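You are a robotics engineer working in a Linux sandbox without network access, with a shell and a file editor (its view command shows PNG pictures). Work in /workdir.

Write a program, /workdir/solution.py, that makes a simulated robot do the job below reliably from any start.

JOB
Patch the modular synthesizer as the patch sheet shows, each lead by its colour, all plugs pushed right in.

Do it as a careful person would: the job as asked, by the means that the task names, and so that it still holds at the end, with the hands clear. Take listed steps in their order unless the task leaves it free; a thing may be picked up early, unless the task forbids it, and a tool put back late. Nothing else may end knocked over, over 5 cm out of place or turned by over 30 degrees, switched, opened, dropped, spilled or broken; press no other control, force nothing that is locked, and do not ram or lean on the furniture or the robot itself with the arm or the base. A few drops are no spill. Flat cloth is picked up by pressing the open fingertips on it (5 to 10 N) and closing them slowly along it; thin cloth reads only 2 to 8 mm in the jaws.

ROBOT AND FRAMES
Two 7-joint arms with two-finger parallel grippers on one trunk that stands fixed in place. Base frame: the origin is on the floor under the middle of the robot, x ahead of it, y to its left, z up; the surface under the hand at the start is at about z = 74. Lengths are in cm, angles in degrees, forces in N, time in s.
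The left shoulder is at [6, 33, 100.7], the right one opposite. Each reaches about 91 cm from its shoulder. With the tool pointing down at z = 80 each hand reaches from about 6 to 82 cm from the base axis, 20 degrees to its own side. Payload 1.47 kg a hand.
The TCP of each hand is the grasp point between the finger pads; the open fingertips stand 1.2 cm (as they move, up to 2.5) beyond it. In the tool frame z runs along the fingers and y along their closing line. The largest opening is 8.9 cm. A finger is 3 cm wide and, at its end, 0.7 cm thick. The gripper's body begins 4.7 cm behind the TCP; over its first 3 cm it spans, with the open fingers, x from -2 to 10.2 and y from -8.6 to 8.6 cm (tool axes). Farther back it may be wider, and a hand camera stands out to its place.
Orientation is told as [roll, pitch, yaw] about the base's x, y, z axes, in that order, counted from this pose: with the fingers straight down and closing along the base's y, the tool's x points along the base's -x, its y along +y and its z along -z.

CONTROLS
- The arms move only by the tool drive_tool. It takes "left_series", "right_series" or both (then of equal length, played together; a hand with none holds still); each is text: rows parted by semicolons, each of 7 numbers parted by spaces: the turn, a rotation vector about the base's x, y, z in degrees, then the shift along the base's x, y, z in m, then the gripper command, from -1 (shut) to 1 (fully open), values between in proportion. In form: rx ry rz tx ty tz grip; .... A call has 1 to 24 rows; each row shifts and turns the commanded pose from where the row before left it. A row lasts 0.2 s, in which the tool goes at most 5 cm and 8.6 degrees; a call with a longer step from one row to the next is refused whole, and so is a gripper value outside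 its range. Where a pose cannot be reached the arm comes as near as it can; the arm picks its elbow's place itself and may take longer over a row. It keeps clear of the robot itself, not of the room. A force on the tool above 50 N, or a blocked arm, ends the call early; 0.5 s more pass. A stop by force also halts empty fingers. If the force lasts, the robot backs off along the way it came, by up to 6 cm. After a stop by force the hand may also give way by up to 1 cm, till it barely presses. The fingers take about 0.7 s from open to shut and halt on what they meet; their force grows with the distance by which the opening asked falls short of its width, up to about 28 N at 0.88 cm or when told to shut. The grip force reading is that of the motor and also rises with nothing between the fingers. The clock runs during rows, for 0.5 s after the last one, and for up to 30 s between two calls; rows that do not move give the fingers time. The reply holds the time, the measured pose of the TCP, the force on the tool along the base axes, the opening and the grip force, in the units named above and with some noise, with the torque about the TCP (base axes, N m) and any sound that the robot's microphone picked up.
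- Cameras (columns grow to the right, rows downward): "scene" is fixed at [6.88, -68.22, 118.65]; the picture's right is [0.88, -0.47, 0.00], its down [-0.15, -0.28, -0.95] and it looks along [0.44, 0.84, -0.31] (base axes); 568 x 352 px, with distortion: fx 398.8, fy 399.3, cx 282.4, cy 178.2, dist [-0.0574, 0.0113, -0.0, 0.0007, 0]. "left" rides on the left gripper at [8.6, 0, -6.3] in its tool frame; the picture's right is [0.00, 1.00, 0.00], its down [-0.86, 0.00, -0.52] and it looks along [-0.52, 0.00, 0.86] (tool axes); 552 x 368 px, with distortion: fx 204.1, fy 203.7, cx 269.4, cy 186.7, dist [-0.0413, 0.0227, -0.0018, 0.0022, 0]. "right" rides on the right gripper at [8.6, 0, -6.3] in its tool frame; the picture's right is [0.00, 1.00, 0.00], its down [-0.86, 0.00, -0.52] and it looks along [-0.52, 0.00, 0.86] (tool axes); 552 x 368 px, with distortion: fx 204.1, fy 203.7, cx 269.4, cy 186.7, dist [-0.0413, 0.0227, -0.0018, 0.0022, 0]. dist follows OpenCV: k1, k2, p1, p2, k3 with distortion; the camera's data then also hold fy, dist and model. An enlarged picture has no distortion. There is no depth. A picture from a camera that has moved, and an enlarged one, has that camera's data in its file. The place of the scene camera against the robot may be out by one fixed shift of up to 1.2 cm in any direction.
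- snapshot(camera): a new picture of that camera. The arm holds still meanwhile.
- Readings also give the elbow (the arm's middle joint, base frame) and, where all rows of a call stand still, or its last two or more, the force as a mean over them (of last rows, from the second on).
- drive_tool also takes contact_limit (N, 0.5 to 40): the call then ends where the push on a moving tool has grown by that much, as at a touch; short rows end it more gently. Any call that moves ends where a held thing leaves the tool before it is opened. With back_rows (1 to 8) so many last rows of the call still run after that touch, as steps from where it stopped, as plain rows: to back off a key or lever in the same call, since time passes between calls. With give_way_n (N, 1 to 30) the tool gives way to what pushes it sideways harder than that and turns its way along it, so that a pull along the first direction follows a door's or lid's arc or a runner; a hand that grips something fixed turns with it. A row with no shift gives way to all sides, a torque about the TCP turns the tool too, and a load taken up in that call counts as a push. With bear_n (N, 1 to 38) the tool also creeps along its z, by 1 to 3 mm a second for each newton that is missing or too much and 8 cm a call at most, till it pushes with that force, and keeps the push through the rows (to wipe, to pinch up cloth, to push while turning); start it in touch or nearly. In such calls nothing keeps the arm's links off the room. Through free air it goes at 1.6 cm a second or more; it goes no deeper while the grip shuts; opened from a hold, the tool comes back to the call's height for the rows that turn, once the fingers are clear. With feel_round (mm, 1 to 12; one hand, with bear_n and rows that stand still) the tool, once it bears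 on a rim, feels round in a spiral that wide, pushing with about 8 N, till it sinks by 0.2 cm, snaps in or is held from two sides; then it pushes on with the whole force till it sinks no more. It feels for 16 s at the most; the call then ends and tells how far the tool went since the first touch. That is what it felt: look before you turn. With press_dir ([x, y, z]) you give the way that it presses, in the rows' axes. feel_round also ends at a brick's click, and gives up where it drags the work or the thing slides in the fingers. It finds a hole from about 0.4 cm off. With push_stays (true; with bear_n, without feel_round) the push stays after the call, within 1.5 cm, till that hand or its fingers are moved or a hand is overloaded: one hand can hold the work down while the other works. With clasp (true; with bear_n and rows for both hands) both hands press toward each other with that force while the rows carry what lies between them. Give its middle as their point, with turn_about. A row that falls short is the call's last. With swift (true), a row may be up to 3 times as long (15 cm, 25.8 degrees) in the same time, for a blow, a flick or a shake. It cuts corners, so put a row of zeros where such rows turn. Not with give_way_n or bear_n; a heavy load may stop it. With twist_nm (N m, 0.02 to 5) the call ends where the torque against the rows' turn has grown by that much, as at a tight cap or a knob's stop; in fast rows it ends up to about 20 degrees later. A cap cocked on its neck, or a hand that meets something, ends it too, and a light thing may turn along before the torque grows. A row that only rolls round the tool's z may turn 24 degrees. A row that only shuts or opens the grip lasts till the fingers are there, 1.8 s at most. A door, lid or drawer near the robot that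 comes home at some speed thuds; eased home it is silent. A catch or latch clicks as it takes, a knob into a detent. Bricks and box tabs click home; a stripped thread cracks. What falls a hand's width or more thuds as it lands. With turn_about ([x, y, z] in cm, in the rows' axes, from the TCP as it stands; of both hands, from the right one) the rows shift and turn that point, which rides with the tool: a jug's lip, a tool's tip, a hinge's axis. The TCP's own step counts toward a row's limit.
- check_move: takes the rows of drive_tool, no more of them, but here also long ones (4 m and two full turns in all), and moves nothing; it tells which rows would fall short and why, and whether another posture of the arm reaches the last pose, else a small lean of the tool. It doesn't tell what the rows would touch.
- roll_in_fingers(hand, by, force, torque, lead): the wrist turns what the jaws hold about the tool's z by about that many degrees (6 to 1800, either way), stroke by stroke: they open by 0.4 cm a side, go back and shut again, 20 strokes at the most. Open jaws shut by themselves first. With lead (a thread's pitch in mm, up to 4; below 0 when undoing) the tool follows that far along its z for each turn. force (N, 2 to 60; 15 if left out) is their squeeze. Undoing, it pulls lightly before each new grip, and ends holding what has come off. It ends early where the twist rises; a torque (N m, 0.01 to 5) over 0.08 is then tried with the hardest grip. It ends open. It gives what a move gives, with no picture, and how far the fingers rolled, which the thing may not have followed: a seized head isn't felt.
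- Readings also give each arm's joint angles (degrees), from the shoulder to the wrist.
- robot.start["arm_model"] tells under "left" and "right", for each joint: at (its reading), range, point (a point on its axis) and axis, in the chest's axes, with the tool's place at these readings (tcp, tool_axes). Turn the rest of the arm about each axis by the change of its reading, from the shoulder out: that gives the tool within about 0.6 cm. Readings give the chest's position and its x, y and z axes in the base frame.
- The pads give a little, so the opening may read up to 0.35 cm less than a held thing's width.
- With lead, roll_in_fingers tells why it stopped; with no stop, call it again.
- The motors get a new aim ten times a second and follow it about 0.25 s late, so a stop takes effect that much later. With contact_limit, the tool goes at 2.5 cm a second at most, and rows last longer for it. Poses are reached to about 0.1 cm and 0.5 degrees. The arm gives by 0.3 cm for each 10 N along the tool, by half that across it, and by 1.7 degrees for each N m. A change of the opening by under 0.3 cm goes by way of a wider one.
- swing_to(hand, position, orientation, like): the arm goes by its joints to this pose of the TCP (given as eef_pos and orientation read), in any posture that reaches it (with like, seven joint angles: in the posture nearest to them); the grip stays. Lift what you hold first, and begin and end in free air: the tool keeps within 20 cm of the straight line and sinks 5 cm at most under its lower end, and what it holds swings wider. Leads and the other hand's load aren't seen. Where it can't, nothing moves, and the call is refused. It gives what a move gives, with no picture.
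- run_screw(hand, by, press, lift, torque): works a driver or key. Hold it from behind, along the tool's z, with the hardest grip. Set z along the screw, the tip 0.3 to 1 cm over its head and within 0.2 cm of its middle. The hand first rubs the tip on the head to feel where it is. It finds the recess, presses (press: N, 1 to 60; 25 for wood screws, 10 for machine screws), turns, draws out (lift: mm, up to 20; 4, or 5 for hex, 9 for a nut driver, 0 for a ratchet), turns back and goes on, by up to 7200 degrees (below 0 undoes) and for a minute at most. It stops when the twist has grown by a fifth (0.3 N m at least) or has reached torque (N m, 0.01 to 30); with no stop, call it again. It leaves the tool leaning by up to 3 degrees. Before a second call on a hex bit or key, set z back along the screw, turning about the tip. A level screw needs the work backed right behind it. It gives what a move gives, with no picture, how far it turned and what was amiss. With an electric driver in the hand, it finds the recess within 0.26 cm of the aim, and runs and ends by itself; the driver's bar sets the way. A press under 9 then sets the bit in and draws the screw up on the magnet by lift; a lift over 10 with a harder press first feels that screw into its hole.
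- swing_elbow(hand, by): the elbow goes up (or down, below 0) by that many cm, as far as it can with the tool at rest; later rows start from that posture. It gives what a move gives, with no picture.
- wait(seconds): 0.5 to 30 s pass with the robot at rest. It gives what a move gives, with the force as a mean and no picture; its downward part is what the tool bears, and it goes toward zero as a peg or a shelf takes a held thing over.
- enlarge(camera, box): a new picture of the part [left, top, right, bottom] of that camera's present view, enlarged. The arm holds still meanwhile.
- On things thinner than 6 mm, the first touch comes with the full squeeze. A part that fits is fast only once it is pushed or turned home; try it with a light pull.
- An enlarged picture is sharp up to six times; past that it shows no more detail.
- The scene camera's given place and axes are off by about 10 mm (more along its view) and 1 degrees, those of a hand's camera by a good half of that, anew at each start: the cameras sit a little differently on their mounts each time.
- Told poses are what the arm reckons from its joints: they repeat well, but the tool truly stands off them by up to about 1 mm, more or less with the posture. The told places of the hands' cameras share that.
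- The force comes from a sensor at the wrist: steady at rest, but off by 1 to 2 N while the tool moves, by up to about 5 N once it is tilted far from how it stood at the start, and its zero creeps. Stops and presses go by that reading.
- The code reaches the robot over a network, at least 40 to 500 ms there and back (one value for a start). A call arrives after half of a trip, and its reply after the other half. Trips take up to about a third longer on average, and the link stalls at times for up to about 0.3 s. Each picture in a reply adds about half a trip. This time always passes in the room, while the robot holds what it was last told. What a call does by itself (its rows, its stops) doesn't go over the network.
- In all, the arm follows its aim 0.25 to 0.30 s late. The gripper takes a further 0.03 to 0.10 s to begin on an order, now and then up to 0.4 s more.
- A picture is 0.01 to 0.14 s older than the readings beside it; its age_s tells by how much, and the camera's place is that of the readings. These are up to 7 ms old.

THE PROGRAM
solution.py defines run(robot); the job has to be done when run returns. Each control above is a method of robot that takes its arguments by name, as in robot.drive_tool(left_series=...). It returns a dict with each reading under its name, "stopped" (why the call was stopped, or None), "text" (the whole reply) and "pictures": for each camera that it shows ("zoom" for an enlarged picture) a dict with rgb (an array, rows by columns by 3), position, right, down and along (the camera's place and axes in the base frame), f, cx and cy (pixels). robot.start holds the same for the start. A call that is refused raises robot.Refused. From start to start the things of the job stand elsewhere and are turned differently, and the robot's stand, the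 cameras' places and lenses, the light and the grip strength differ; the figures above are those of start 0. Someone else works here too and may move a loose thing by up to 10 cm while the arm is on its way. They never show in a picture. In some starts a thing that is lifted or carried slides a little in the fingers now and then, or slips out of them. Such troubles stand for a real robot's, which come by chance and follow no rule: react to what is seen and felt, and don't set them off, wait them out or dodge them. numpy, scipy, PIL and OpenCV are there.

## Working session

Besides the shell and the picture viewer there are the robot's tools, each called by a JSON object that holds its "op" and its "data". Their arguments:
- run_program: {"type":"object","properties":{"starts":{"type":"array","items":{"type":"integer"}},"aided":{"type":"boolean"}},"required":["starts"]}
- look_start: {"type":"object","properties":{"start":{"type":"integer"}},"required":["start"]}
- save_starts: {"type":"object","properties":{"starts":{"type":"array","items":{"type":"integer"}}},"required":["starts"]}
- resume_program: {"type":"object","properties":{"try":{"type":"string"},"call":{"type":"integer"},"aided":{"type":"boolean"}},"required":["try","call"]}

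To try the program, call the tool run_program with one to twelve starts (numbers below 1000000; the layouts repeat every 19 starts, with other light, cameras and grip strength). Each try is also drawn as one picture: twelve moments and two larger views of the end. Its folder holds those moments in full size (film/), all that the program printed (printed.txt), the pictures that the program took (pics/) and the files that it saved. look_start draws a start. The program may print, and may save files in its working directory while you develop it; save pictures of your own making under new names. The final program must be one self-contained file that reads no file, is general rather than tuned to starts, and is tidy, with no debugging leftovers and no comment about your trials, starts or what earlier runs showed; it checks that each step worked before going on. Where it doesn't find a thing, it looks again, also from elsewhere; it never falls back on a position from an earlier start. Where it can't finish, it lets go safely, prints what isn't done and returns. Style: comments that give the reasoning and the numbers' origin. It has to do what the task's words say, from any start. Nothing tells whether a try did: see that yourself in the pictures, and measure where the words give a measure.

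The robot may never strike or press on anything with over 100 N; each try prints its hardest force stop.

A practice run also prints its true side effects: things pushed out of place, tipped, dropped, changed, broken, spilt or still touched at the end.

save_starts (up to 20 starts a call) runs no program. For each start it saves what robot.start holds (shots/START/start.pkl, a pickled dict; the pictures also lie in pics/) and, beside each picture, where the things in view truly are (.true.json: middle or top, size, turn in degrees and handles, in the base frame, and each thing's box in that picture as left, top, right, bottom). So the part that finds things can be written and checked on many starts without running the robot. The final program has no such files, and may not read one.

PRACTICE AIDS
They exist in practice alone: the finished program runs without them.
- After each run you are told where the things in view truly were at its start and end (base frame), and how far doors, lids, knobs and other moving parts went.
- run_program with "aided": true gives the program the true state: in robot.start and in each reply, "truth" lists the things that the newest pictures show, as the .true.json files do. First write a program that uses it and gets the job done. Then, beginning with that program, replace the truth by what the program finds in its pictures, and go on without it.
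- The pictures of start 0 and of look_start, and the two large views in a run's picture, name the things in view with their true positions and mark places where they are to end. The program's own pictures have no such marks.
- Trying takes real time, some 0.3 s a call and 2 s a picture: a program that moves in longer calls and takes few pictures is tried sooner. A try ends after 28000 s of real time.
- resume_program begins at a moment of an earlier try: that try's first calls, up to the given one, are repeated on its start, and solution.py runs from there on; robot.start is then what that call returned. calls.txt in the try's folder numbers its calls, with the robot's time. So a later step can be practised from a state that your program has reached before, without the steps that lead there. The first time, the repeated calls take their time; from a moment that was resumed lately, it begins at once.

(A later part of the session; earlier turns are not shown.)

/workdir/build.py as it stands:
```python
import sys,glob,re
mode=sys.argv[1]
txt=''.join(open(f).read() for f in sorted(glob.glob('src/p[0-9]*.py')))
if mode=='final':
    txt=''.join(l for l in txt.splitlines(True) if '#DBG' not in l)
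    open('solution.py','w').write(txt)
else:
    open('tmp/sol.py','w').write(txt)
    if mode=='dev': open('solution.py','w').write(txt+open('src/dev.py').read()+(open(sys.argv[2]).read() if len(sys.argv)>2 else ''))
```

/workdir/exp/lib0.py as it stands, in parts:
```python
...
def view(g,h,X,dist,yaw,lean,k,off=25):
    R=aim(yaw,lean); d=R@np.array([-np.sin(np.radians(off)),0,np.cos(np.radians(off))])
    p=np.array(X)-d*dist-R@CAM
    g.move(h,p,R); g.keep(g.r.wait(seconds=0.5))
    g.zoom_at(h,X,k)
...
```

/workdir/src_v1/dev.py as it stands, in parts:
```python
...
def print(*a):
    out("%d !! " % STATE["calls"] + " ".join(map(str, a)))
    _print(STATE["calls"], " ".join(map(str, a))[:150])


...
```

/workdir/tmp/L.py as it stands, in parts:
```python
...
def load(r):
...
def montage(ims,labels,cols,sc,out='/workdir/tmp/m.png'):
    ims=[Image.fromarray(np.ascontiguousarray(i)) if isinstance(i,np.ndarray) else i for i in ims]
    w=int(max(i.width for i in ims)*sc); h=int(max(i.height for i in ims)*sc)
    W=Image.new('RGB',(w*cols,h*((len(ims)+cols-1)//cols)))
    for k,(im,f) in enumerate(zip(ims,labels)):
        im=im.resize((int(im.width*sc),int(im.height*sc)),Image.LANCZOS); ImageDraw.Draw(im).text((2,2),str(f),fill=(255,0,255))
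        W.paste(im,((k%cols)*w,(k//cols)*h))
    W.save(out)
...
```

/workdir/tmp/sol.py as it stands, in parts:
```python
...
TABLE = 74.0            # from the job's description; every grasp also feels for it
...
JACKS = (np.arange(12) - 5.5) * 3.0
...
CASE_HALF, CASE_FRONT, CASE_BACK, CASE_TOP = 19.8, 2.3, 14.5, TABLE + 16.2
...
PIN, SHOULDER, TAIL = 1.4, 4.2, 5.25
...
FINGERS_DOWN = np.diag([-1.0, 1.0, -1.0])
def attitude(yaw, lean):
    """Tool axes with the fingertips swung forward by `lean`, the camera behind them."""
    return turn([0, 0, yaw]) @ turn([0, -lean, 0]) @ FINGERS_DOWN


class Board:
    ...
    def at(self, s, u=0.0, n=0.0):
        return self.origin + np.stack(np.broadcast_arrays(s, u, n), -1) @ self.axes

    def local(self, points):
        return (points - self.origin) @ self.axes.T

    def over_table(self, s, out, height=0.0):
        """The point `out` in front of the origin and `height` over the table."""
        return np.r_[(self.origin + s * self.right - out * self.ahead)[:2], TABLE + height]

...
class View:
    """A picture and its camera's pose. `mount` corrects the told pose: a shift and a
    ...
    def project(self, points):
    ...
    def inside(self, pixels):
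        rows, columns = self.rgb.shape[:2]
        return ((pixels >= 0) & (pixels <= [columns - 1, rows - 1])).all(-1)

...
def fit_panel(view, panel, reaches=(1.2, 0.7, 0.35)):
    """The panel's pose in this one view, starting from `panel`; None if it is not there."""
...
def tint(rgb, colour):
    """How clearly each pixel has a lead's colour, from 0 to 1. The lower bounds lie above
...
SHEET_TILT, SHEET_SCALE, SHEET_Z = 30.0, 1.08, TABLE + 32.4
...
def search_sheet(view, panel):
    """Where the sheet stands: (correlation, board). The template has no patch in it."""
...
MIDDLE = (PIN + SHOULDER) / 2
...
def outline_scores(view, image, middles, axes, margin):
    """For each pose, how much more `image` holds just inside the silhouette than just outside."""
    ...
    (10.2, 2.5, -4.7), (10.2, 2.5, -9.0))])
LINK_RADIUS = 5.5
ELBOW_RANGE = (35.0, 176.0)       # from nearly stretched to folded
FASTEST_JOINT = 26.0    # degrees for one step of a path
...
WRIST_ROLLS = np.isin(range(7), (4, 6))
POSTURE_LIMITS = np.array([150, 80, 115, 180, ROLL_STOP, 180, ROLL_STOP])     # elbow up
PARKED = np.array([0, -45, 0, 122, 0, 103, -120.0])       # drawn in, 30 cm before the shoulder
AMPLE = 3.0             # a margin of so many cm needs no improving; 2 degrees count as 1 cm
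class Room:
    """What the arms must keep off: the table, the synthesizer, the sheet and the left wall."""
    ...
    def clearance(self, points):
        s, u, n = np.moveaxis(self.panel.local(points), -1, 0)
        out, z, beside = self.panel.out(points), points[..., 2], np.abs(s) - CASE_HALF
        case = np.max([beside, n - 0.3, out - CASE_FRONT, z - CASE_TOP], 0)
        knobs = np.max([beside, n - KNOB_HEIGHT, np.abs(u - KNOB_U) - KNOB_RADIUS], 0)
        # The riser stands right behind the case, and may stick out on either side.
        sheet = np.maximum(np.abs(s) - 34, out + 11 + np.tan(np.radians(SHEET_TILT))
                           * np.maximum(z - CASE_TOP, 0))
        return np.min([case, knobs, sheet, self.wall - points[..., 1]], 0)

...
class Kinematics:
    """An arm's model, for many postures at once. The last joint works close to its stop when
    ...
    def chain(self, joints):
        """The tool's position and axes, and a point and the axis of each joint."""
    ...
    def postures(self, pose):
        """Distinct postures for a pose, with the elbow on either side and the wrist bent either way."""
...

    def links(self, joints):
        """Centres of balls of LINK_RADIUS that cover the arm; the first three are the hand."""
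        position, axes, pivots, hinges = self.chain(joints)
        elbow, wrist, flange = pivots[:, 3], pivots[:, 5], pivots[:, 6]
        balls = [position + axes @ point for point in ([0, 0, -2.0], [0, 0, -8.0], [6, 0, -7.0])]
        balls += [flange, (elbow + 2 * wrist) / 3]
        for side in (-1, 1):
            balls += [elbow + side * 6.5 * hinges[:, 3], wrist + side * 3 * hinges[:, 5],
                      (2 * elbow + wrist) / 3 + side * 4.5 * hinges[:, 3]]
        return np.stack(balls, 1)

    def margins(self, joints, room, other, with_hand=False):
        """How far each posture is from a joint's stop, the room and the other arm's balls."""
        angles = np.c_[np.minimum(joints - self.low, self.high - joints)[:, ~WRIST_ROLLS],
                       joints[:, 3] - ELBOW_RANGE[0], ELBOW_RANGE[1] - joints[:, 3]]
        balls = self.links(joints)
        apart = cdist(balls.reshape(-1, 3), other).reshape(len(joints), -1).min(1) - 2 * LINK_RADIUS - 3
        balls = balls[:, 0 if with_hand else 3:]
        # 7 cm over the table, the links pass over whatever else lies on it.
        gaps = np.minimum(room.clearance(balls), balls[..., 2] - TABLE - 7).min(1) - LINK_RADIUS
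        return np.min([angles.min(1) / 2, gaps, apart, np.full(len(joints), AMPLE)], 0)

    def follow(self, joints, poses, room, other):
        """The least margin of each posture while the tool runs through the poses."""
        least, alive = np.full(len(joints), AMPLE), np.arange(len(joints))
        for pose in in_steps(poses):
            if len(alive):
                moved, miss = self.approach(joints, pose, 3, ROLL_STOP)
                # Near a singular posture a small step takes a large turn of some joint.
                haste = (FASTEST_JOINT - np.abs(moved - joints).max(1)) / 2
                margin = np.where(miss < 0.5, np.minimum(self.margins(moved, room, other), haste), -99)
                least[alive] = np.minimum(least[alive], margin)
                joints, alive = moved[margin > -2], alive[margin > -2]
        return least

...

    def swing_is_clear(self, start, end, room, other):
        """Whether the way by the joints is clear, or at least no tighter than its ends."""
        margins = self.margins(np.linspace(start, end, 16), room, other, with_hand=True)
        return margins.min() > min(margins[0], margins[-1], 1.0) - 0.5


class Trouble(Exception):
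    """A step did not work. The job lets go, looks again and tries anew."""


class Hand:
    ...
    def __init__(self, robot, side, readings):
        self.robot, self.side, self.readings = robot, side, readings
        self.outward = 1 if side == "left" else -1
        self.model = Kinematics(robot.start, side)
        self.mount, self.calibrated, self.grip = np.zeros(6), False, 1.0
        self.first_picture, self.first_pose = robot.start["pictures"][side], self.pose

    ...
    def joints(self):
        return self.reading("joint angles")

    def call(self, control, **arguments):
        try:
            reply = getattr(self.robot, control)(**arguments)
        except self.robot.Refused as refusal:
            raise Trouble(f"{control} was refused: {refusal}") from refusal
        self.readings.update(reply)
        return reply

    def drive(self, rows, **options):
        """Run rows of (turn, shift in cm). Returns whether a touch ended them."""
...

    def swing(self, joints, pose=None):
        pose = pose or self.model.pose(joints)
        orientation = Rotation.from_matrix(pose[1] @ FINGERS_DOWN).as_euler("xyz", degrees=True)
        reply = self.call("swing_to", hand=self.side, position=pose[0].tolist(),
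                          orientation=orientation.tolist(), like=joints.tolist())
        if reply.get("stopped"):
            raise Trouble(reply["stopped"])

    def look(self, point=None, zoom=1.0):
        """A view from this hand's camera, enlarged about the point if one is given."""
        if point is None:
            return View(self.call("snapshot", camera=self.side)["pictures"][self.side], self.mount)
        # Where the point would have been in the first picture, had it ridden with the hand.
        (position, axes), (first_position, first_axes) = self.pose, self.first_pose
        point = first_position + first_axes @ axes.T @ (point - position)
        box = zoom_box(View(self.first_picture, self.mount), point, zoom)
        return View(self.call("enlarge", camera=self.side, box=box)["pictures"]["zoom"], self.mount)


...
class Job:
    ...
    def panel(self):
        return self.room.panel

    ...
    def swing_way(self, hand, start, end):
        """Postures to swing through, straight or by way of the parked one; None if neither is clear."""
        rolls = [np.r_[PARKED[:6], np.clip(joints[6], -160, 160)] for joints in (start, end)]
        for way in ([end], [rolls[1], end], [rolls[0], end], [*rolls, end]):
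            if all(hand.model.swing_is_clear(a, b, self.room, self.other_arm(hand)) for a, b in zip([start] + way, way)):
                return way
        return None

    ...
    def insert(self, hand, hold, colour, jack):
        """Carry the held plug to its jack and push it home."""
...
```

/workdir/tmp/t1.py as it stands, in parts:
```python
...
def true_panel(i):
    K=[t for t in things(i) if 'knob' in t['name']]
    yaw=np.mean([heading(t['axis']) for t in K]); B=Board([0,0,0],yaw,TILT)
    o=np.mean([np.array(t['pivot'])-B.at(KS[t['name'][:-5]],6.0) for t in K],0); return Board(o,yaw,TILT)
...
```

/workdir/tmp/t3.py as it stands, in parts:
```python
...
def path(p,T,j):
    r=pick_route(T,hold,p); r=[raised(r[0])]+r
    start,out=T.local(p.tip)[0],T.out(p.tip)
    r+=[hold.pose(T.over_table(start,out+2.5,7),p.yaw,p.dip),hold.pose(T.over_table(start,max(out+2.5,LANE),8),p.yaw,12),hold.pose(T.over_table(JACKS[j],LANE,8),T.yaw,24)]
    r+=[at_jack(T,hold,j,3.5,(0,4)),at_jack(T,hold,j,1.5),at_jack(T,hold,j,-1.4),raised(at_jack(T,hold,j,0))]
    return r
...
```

View /workdir/tmp/m.png

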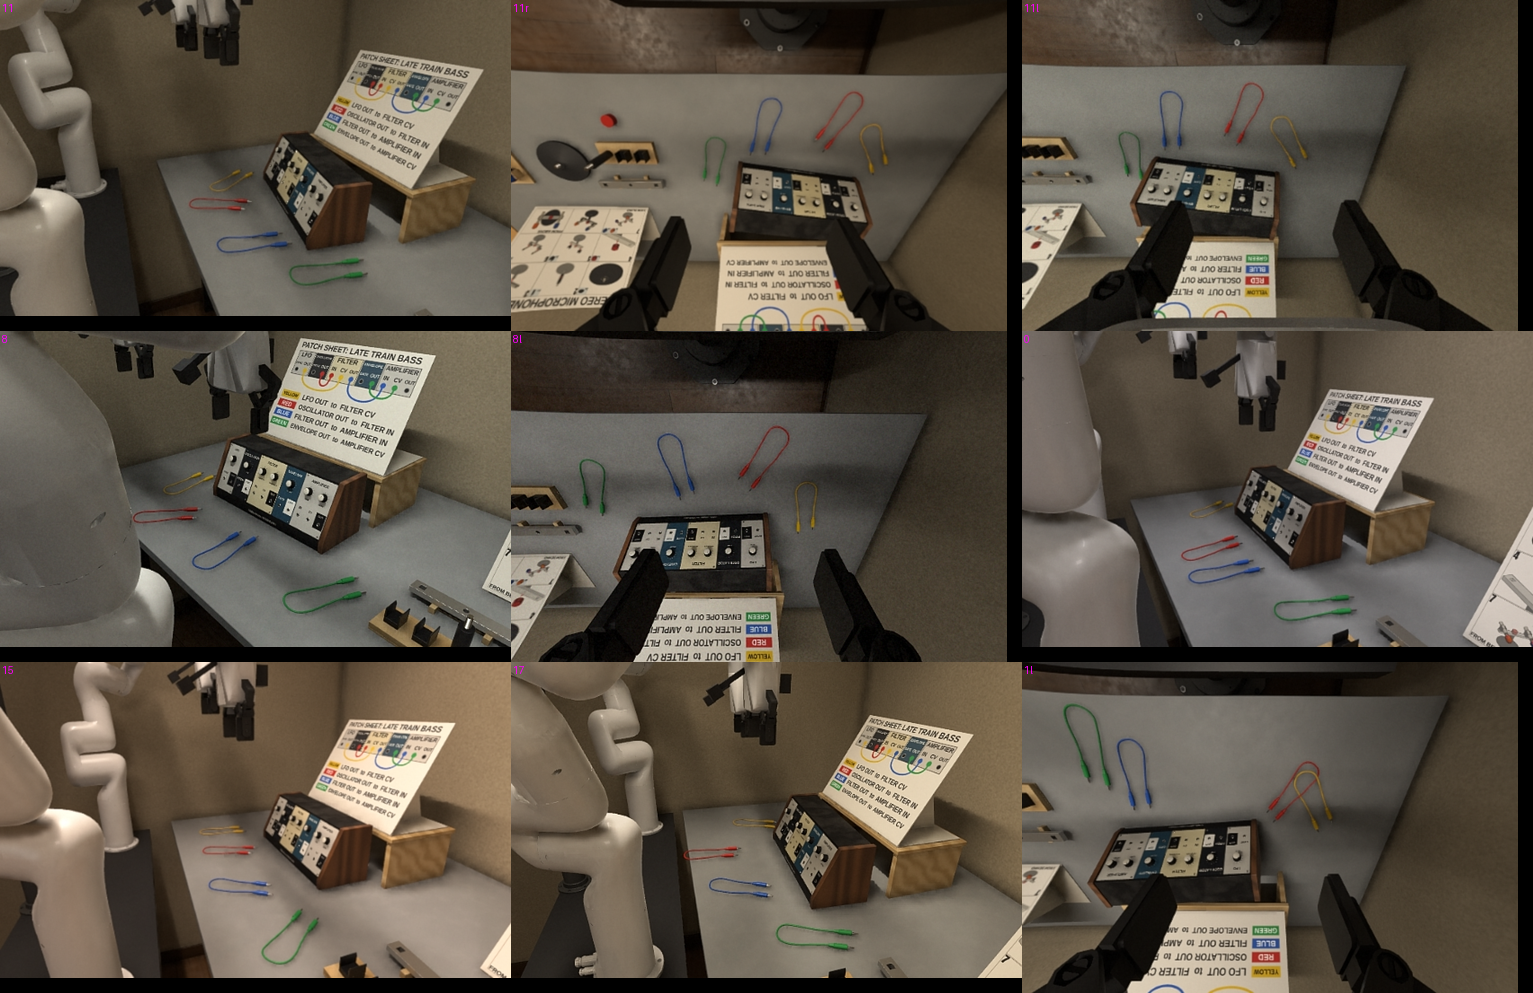

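```bash
cd /workdir && python3 - <<'E'
import re
s=open('src/p5_arm.py').read()
old=s[s.index("    def links(self, joints):"):s.index("    def follow(self")]
new='''    def links(self, joints):
        """Centres of balls of LINK_RADIUS that cover the arm; the first three are the hand."""
        position, axes, pivots, hinges = self.chain(joints)
        balls = [position + axes @ point for point in ([0, 0, -2.0], [0, 0, -8.0], [6, 0, -7.0])]
        balls += [pivots[:, pivot] + self.sense * sum(cm * hinges[:, k] for k, cm in offsets.items())
                  for pivot, offsets in LINKS]
        return np.stack(balls, 1)

    def margins(self, joints, room, other, with_hand=False):
        """How far each posture is from a joint's stop, the room and the other arm's balls."""
        angles = np.c_[np.minimum(joints - self.low, self.high - joints)[:, ~WRIST_ROLLS],
                       joints[:, 3] - ELBOW_RANGE[0], ELBOW_RANGE[1] - joints[:, 3]]
        balls = self.links(joints)
        apart = cdist(balls.reshape(-1, 3), other).reshape(len(joints), -1).min(1) - 2 * LINK_RADIUS - 3
        balls = balls[:, 0 if with_hand else 3:]
        # 7 cm over the table, the links pass over whatever else lies on it.
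        gaps = np.minimum(room.clearance(balls) - ELBOW_PLAY, balls[..., 2] - TABLE - 7).min(1) - LINK_RADIUS
        return np.min([angles.min(1) / 2, gaps, apart, np.full(len(joints), AMPLE)], 0)

'''
s=s.replace(old,new)
old=s[s.index("    def swing_is_clear"):s.index("class Trouble")]
new='''    def swing_way(self, start, end, room, other):
        """Postures to swing through by the joints, straight or by a detour; None if no way is
        clear. Where an end is tight, the way need only be no tighter."""
        def clear(a, b):
            steps = a + (b - a) * np.linspace(0, 1, 14)[:, None, None]
            margins = self.margins(steps.reshape(-1, 7), room, other, with_hand=True).reshape(14, -1)
            return margins.min(0) > np.min([margins[0], margins[-1], np.ones(margins.shape[1])], 0) - 0.5

        if clear(start[None], end[None])[0]:
            return [end]
        random = np.random.default_rng(0)
        vias = start + (end - start) * random.random((500, 7)) + random.normal(0, 20, (500, 7))
        vias[::2, :4] = PARKED[:4] + random.normal(0, 20, (250, 4))
        vias = vias[(np.abs(vias) < POSTURE_LIMITS).all(1)]
        vias = vias[self.margins(vias, room, other, with_hand=True) > 1.5]
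        vias = vias[np.argsort(np.linalg.norm(vias - start, axis=1) + np.linalg.norm(vias - end, axis=1))]
        first, last = (clear(a[None], vias) for a in (start, end)) if len(vias) else ([], [])
        if np.any(first & last):
            return [vias[first & last][0], end]
        for via in vias[first][:12] if np.any(last) else ():
            onward = clear(via[None], vias[last])
            if onward.any():
                return [via, vias[last][onward][0], end]
        return None


'''
s=s.replace(old,new)
s=s.replace("LINK_RADIUS = 5.5\n",'''# Balls that cover the arm's links, from pictures of it: a joint's pivot, and how far to go
# from there along which joints' axes. The elbow's housing stands 13 cm out to one side.
LINKS = ((1, {1: 8.5}), (1, {1: 8, 2: 13}), (1, {2: 20}), (3, {}), (3, {3: -7.5}), (5, {3: -7, 4: -23}),
         (5, {4: -22}), (5, {4: -11, 5: -2}), (5, {5: -4}), (5, {}), (6, {}), (6, {6: -11}))
LINK_RADIUS = 5.5
ELBOW_PLAY = 2.0        # the controller places the elbow itself, a few degrees off the model
''')
open('src/p5_arm.py','w').write(s)
E
python3 build.py lib
cat > tmp/t11.py <<'E'
import sys,pickle; sys.path.insert(0,'tmp')
from sol import *; from t1 import true_panel
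np.set_printoptions(precision=1,suppress=True,linewidth=170)
WALL=[64,58.7,49,49,53.6,48.8,54.3,64,59,64,58.7,48.9,59,48.9,48.9,54,53.5,48.5,58.5]
d=pickle.load(open('shots/0/start.pkl','rb')); K=Kinematics(d,'left')
for q in ([0,-45,0,122,0,103,-120.],[-20,-45,25,122,18,100,-120.],[-30,-40,35,122,22,95,-120]):
    q=np.array(q,float); p,a=K.pose(q); b=K.links(q[None])[0]; print(q,p,a[:,2],b[:,1].max()+5.5,b[:,1].min()-5.5,b[:,0].min()-5.5)
pose=(np.array([33,31,112.]),attitude(0,0))
for q in K.postures(pose):
    b=K.links(q[None])[0]; print(q,b[:,1].max()+5.5,b[:,1].min()-5.5,b[:,0].min()-5.5,K.chain(q[None])[2][0,3])
for i in range(19):
    d=pickle.load(open(f'shots/{i}/start.pkl','rb')); T=true_panel(i); K=Kinematics(d,'left'); q=np.array(d['left_joint angles'])
    wide=View(d['pictures']['scene']); sc,sh=search_sheet(wide,T)
    back=T.over_table(-CASE_HALF,-CASE_BACK)[0],T.over_table(CASE_HALF,-CASE_BACK)[0]
    print(i,WALL[i],'ymax %.1f'%(K.links(q[None])[0][:,1].max()+5.5),K.shoulder,q,'sheet %.2f'%sc,sh.yaw,'foot-x',np.array([sh.at(s,-20.7)[0] for s in(-22,22)])-max(back),'dy %.0f'%(sh.origin[1]-T.origin[1]))
E
python3 tmp/t11.py
```

```text
[   0.  -45.    0.  122.    0.  103. -120.] [ 28.2  33.  115.7] [ 0.  0. -1.] 45.98078441600161 18.992399983079576 -16.522075630122053
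[ -20.  -45.   25.  122.   18.  100. -120.] [ 30.4  21.6 113.1] [-0. -0. -1.] 37.6141626309664 10.973176803360118 -15.279933729341918
[ -30.  -40.   35.  122.   22.   95. -120.] [ 34.5  20.2 109.5] [-0. -0. -1.] 35.07251823992296 9.534676244743775 -11.681364769284531
[ -57.9  -17.    46.6  103.  -167.8  -88.9  -12.8] 39.761675527162495 20.029462191345825 -2.6139957868569574 [  6.5  26.6 129.8]
[-44.6 -47.1  27.4 124.   20.   99.2 158.1] 37.37414197186562 12.91104307515274 -13.83127157480471 [ -5.3  18.4 124. ]
[ -38.8  -12.7   34.1  102.6 -172.9  -88.    -5.6] 42.2243691683404 19.472022456268192 -2.9342955695377917 [  6.1  29.3 130.2]
[ -48.7  -14.5   41.   102.7 -170.6  -88.3   -8.9] 40.94370123589812 19.7665811635724 -2.820127554136167 [  6.3  28.1 130. ]
[-27.3 -42.   18.8 124.7  12.5  95.7 168.1] 38.84358372800072 16.38813427693551 -14.56071031942633 [ -7.4  24.2 125.8]
[-36.8 -44.5  23.7 124.3  16.5  97.3 162.7] 38.06761265029886 15.546407991161793 -14.333729892390938 [ -6.4  21.  125. ]
[-21.2 -40.8  15.3 124.8  10.   94.9 171.4] 39.313831118929855 16.960156113182375 -14.523387879415248 [ -7.8  26.2 126.2]
[-19.  -40.5  14.  124.9   9.1  94.7 172.5] 39.68001669970262 17.180928765131796 -14.478997292353212 [ -7.9  26.8 126.3]
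[  16.8  -39.2   -7.7  125.1   -4.9   93.9 -169.5] 50.69258594966505 19.35546102704896 -13.181143208501464 [ -7.7  37.9 126.7]
[  10.   -38.8   -3.5  125.1   -2.2   93.6 -172.9] 48.70572188837065 19.120092587325008 -13.516017249896528 [ -8.   35.8 126.8]
[  15.7  -39.1   -7.   125.1   -4.4   93.8 -170.1] 50.36731165368753 19.308440587888388 -13.246153778769493 [ -7.7  37.5 126.7]
[  26.3  -40.3  -13.4  124.9   -8.6   94.6 -164.7] 53.3733249693396 19.87148250412495 -12.477268474913314 [ -7.   40.7 126.3]
[  44.9  -44.4  -23.5  124.4  -16.3   97.3 -154.5] 58.38330425329643 21.46577793355618 -11.60091965476319 [ -4.6  46.5 125. ]
[  47.7  -45.2  -24.9  124.2  -17.6   97.8 -152.9] 59.10501064400461 21.7685033311715 -11.64350477285475 [ -4.1  47.4 124.7]
[  38.8  -42.8  -20.4  124.6  -13.8   96.2 -158. ] 56.7997685402713 20.869818508707493 -11.404154789613202 [ -5.6  44.6 125.5]
[ 50.2 -13.2 -36.3 102.6 172.3 -88.   14.9] 49.62373075390888 19.6854103769462 -7.554793733466475 [  6.7  36.9 130.2]
[ 53.2 -13.7 -38.3 102.7 171.5 -88.2  15.9] 49.93636095633705 19.577158321781912 -7.76347574882084 [  6.8  37.3 130.1]
0 64 ymax 57.9 [  6.   33.  100.7] [  68.2  -39.1  -25.   109.5  -16.3  106.3 -136.5] sheet 0.80 -2 foot-x [-1.9 -3.5] dy -5
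1 58.7 ymax 54.1 [  6.   33.  100.7] [  44.3  -34.1  -13.   120.5   -7.3   92.9 -146.8] sheet 0.82 -1 foot-x [3.5 2.7] dy 5
2 49 ymax 46.8 [  6.   33.  100.7] [  49.   -14.8  -10.4  108.9   -2.7   85.7 -140.7] sheet 0.77 0 foot-x [3.3 3.3] dy -3
3 49 ymax 49.5 [  6.   33.  100.7] [  53.5  -20.   -16.   101.9   -5.5   97.4 -142.3] sheet 0.80 -1 foot-x [3.2 2.5] dy -4
4 53.6 ymax 50.9 [  6.   33.  100.7] [  49.8  -24.1  -14.2  118.7   -5.8   84.7 -142.7] sheet 0.77 0 foot-x [5.7 5.7] dy 6
5 48.8 ymax 47.6 [  6.   33.  100.7] [  50.6  -16.1  -12.6  102.7   -3.5   93.  -141.6] sheet 0.78 -1 foot-x [6.  5.3] dy 1
6 54.3 ymax 50.7 [  6.   33.  100.7] [  45.9  -24.3  -11.8  106.3   -4.9   97.5 -145.5] sheet 0.82 2 foot-x [1.1 2.7] dy 6
7 64 ymax 40.0 [  6.   33.  100.7] [-100.   -68.4   47.8  115.4   48.9  114.1  127. ] sheet 0.81 0 foot-x [1. 1.] dy 1
8 59 ymax 56.3 [  6.   33.  100.7] [  68.4  -34.5  -27.5  117.5  -15.2   93.8 -135.8] sheet 0.74 -1 foot-x [1.8 1. ] dy 1
9 64 ymax 59.2 [  6.   33.  100.7] [  57.7  -41.2  -30.   116.   -19.5  100.6 -149.4] sheet 0.73 -3 foot-x [2.5 0.2] dy -4
10 58.7 ymax 53.8 [  6.   33.  100.7] [  38.3  -32.   -19.5  124.4  -10.2   86.2 -157.7] sheet 0.78 0 foot-x [2. 2.] dy 2
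11 48.9 ymax 49.1 [  6.   33.  100.7] [  49.9  -19.6  -13.5  101.2   -4.5   97.9 -143.4] sheet 0.82 -1 foot-x [0.9 0.1] dy -4
12 59 ymax 53.7 [  6.   33.  100.7] [  52.2  -25.5  -31.5  119.2  -13.1   83.1 -155.2] sheet 0.83 0 foot-x [1.6 1.6] dy -4
13 48.9 ymax 48.2 [  6.   33.  100.7] [  46.1  -18.   -10.4   98.6   -3.3   99.1 -144.3] sheet 0.83 -2 foot-x [5.4 3.9] dy -4
14 48.9 ymax 49.2 [  6.   33.  100.7] [  42.7  -21.6   -8.   119.3   -2.9   82.1 -144.2] sheet 0.81 -1 foot-x [-0.1 -0.8] dy -5
15 54 ymax 51.9 [  6.   33.  100.7] [  76.9  -24.3  -32.   100.9  -12.8   99.8 -135. ] sheet 0.80 0 foot-x [-2.5 -2.5] dy -2
16 53.5 ymax 50.8 [  6.   33.  100.7] [  63.8  -21.9  -24.1  117.5   -8.8   82.7 -137.6] sheet 0.75 1 foot-x [2.  2.7] dy 6
17 48.5 ymax 47.9 [  6.   33.  100.7] [  48.4  -17.4  -10.8  110.6   -3.2   86.4 -141.7] sheet 0.76 1 foot-x [1.4 2.1] dy 2
18 58.5 ymax 57.9 [  6.   33.  100.7] [  67.5  -39.   -25.5  113.1  -16.1  102.6 -136.4] sheet 0.79 0 foot-x [0.4 0.4] dy 2
```

```bash
cd /workdir && python3 - <<'E'
s=open('src/p5_arm.py').read()
s=s.replace("PARKED = np.array([0, -45, 0, 122, 0, 103, -120.0])       # drawn in, 30 cm before the shoulder",
"PARKED = np.array([-12, -45, 12, 122, 9, 102, -120.0])    # drawn in, the elbow clear of the wall")
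s=s.replace("np.ones(margins.shape[1])], 0) - 0.5","np.ones(margins.shape[1])], 0) - 0.15")
old=s[s.index("        # The riser stands right behind"):s.index("        return np.min([case, knobs")]
new='''        # The sheet's riser stands square to the table behind the case, up to 8 cm to either side.
        front = self.panel.over_table(-np.sign(self.panel.yaw) * -CASE_HALF, -CASE_BACK)[0] - 3
        front += np.tan(np.radians(SHEET_TILT)) * np.maximum(z - CASE_TOP, 0)
        sheet = np.maximum(np.abs(points[..., 1] - self.panel.origin[1]) - 31, front - points[..., 0])
'''.replace("-np.sign(self.panel.yaw) * -CASE_HALF","np.sign(self.panel.yaw) * CASE_HALF").replace("front += ","front = front + ")
s=s.replace(old,new)
old=s[s.index("    def swing(self, joints, pose=None):"):s.index("    def look(self")]
new='''    def swing(self, joints, pose=None):
        """Go straight by the joints. In parts of 60 degrees the tool strays by less than
        swing_to allows, so the arm takes the way that was checked."""
        count = int(np.abs(joints - self.joints)[:6].max() / 60) + 1
        for k, like in enumerate(np.linspace(self.joints, joints, count + 1)[1:], 1):
            position, axes = pose if pose and k == count else self.model.pose(like)
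            orientation = Rotation.from_matrix(axes @ FINGERS_DOWN).as_euler("xyz", degrees=True)
            reply = self.call("swing_to", hand=self.side, position=position.tolist(),
                              orientation=orientation.tolist(), like=like.tolist())
            if reply.get("stopped"):
                raise Trouble(reply["stopped"])

'''
s=s.replace(old,new)
s=s.replace('''                haste = (FASTEST_JOINT - np.abs(moved - joints).max(1)) / 2
''','''                haste = np.minimum((FASTEST_JOINT - np.abs(moved - joints).max(1)) / 2, 1 + np.abs(moved[:, 5]) / 8)
''')
s=s.replace('''        self.readings.update(reply)
        return reply
''','''        self.readings.update(reply)
        self.snapped |= any("heard" in line and "snap" in line for line in reply["text"].splitlines())
        return reply
''')
s=s.replace("self.mount, self.calibrated, self.grip = np.zeros(6), False, 1.0","self.mount, self.calibrated, self.grip, self.snapped = np.zeros(6), False, 1.0, False")
open('src/p5_arm.py','w').write(s)
E
python3 build.py lib
cat > tmp/t11.py <<'E'
import sys,pickle,time; sys.path.insert(0,'tmp')
from sol import *; from t1 import true_panel
np.set_printoptions(precision=0,suppress=True,linewidth=170)
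WALL=[64,58.7,49,49,53.6,48.8,54.3,64,59,64,58.7,48.9,59,48.9,48.9,54,53.5,48.5,58.5]
for i in range(19):
    d=pickle.load(open(f'shots/{i}/start.pkl','rb')); T=true_panel(i); room=Room(T,WALL[i]-1)
    K={h:Kinematics(d,h) for h in('left','right')}; q={h:np.array(d[h+'_joint angles']) for h in K}
    if i==0: b=K['left'].links(PARKED[None])[0]; print(K['left'].pose(PARKED),b[:,1].max()+5.5,b[:,1].min()-5.5)
    t=time.time(); s=f'{i} {np.argmax([T.over_table(-CASE_HALF,-CASE_BACK)[0],T.over_table(CASE_HALF,-CASE_BACK)[0]])*2-1} {np.sign(T.yaw)}'
    for h,o in(('left',K['right'].links(q['right'][None])[0]),('right',K['left'].links(PARKED[None])[0])):
        w=K[h].swing_way(q[h],PARKED,room,o); s+=f' | {h} m0 {K[h].margins(q[h][None],room,o,True)[0]:.1f} '+('NONE' if w is None else str(len(w))+' '+' '.join(map(str,w[:-1])))
    print(s,round(time.time()-t,2))
E
python3 tmp/t11.py
```

```text
(array([ 29.,  28., 115.]), array([[-0., -1.,  0.],
       [-1.,  0., -0.],
       [ 0., -0., -1.]])) 41.26514050439252 17.435495829938944
0 -1 -1.0 | left m0 3.0 1  | right m0 3.0 1  0.0
1 1 1.0 | left m0 1.6 1  | right m0 3.0 1  0.0
2 -1 -1.0 | left m0 -0.8 2 [   7.   -8.   25.  107.   -8.   96. -128.] | right m0 3.0 1  0.02
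3 1 1.0 | left m0 -3.5 2 [  -8.  -25.   19.  117.  -12.   98. -128.] | right m0 3.0 1  0.01
4 -1 -1.0 | left m0 -0.3 2 [  14.  -22.  -10.  116.   -4.  109. -139.] | right m0 3.0 1  0.03
5 -1 -1.0 | left m0 -1.8 2 [   2.  -15.   30.  115.   13.  102. -120.] | right m0 3.0 1  0.02
6 -1 -1.0 | left m0 0.6 2 [  12.  -22.   -9.  109.   -3.  112. -139.] | right m0 3.0 1  0.03
7 -1 -1.0 | left m0 3.0 1  | right m0 3.0 1  0.0
8 1 1.0 | left m0 -0.3 1  | right m0 3.0 1  0.0
9 1 1.0 | left m0 1.8 1  | right m0 3.0 1  0.0
10 -1 -1.0 | left m0 1.9 1  | right m0 3.0 1  0.0
11 -1 -1.0 | left m0 -3.2 2 [  -8.  -25.   19.  117.  -11.   99. -128.] | right m0 3.0 1  0.01
12 -1 -1.0 | left m0 2.3 1  | right m0 3.0 1  0.0
13 1 1.0 | left m0 -2.3 2 [  -8.  -25.   19.  117.  -10.   99. -128.] | right m0 3.0 1  0.01
14 -1 -1.0 | left m0 -3.3 2 [  -8.  -25.   19.  117.  -10.   90. -128.] | right m0 3.0 1  0.01
15 1 1.0 | left m0 -0.9 2 [  26.  -19.  -10.  125.   -2.   81. -117.] | right m0 3.0 1  0.02
16 -1 0.0 | left m0 -0.3 2 [  22.  -19.  -10.  127.    0.   81. -117.] | right m0 3.0 1  0.02
17 -1 -1.0 | left m0 -2.4 2 [  -8.  -25.   19.  117.  -10.   92. -127.] | right m0 3.0 1  0.01
18 1 1.0 | left m0 -2.4 1  | right m0 3.0 1  0.0
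```

```bash
cd /workdir && cat > tmp/t12.py <<'E'
import sys; sys.path.insert(0,'/workdir/tmp')
from L import *
def stick_out(view,panel,jack,colour):
    image=cv2.GaussianBlur(tint(view.rgb,colour),(0,0),1.0)
    def score(rows):
        middles=panel.at(JACKS[jack]+rows[:,1],0,MIDDLE-PIN+rows[:,0])
        return outline_scores(view,image,middles,np.tile(-panel.normal,(len(rows),1)),0.12)
    rows=np.array([(d,a) for d in np.arange(-0.4,1.6,0.04) for a in(-0.1,-0.05,0,0.05,0.1)])
    sc=score(rows); return rows[sc.argmax()],sc.max()
ims=[]
for r in('10.0','10.6'):
    for t,c,k in load(r):
        if t=='final':
            v=k['view']; P=fit_panel(v,k['panel'],(0.7,0.35,0.2)); print(r,c,P is not None, P and P.local(k['panel'].origin)); P=P or k['panel']
            for j,col in {1:'yellow',5:'yellow',3:'red',4:'red',6:'blue',9:'blue',8:'green',10:'green'}.items():
                if v.inside(v.project(P.at(JACKS[j],0,np.array([0,4.])))).all(): print('  ',j,col,j in k['seated'],*stick_out(v,P,j,col))
            ims.append(v.rgb)
montage(ims,range(4),2,1.2)
E
python3 tmp/t12.py
```

```text
10.0 286 True [-0.15  0.   -0.08]
   1 yellow True [0.04 0.05] 0.8655271
   5 yellow True [0.04 0.  ] 0.7997432
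   3 red True [0.08 0.  ] 0.8417118
   4 red True [0.08 0.  ] 0.8678897
   6 blue True [-0.08  0.05] 0.82531273
10.0 288 True [-0.13  0.01 -0.11]
   5 yellow True [0.04 0.  ] 0.8255173
   4 red True [0.04 0.  ] 0.8726545
   6 blue True [-0.04  0.05] 0.8361023
   9 blue True [0.08 0.  ] 0.8708579
   8 green True [0.08 0.  ] 0.8625576
   10 green True [0.04 0.  ] 0.8766255
10.6 275 True [-0.02 -0.12  0.09]
   1 yellow True [0.04 0.05] 0.7641662
   5 yellow True [0.08 0.05] 0.8225377
   3 red True [0.12 0.  ] 0.81508213
   4 red False [0.48 0.  ] 0.0011455868
   6 blue True [-0.12  0.1 ] 0.80148935
10.6 279 True [-0.03 -0.08  0.03]
   5 yellow True [0.04 0.  ] 0.75652194
   4 red False [0.36 0.1 ] 0.0056936853
   6 blue True [-0.04  0.  ] 0.81319
   9 blue True [0.08 0.  ] 0.8589497
   8 green False [-0.4 -0.1] 0.0
   10 green False [-0.4 -0.1] 0.0
```

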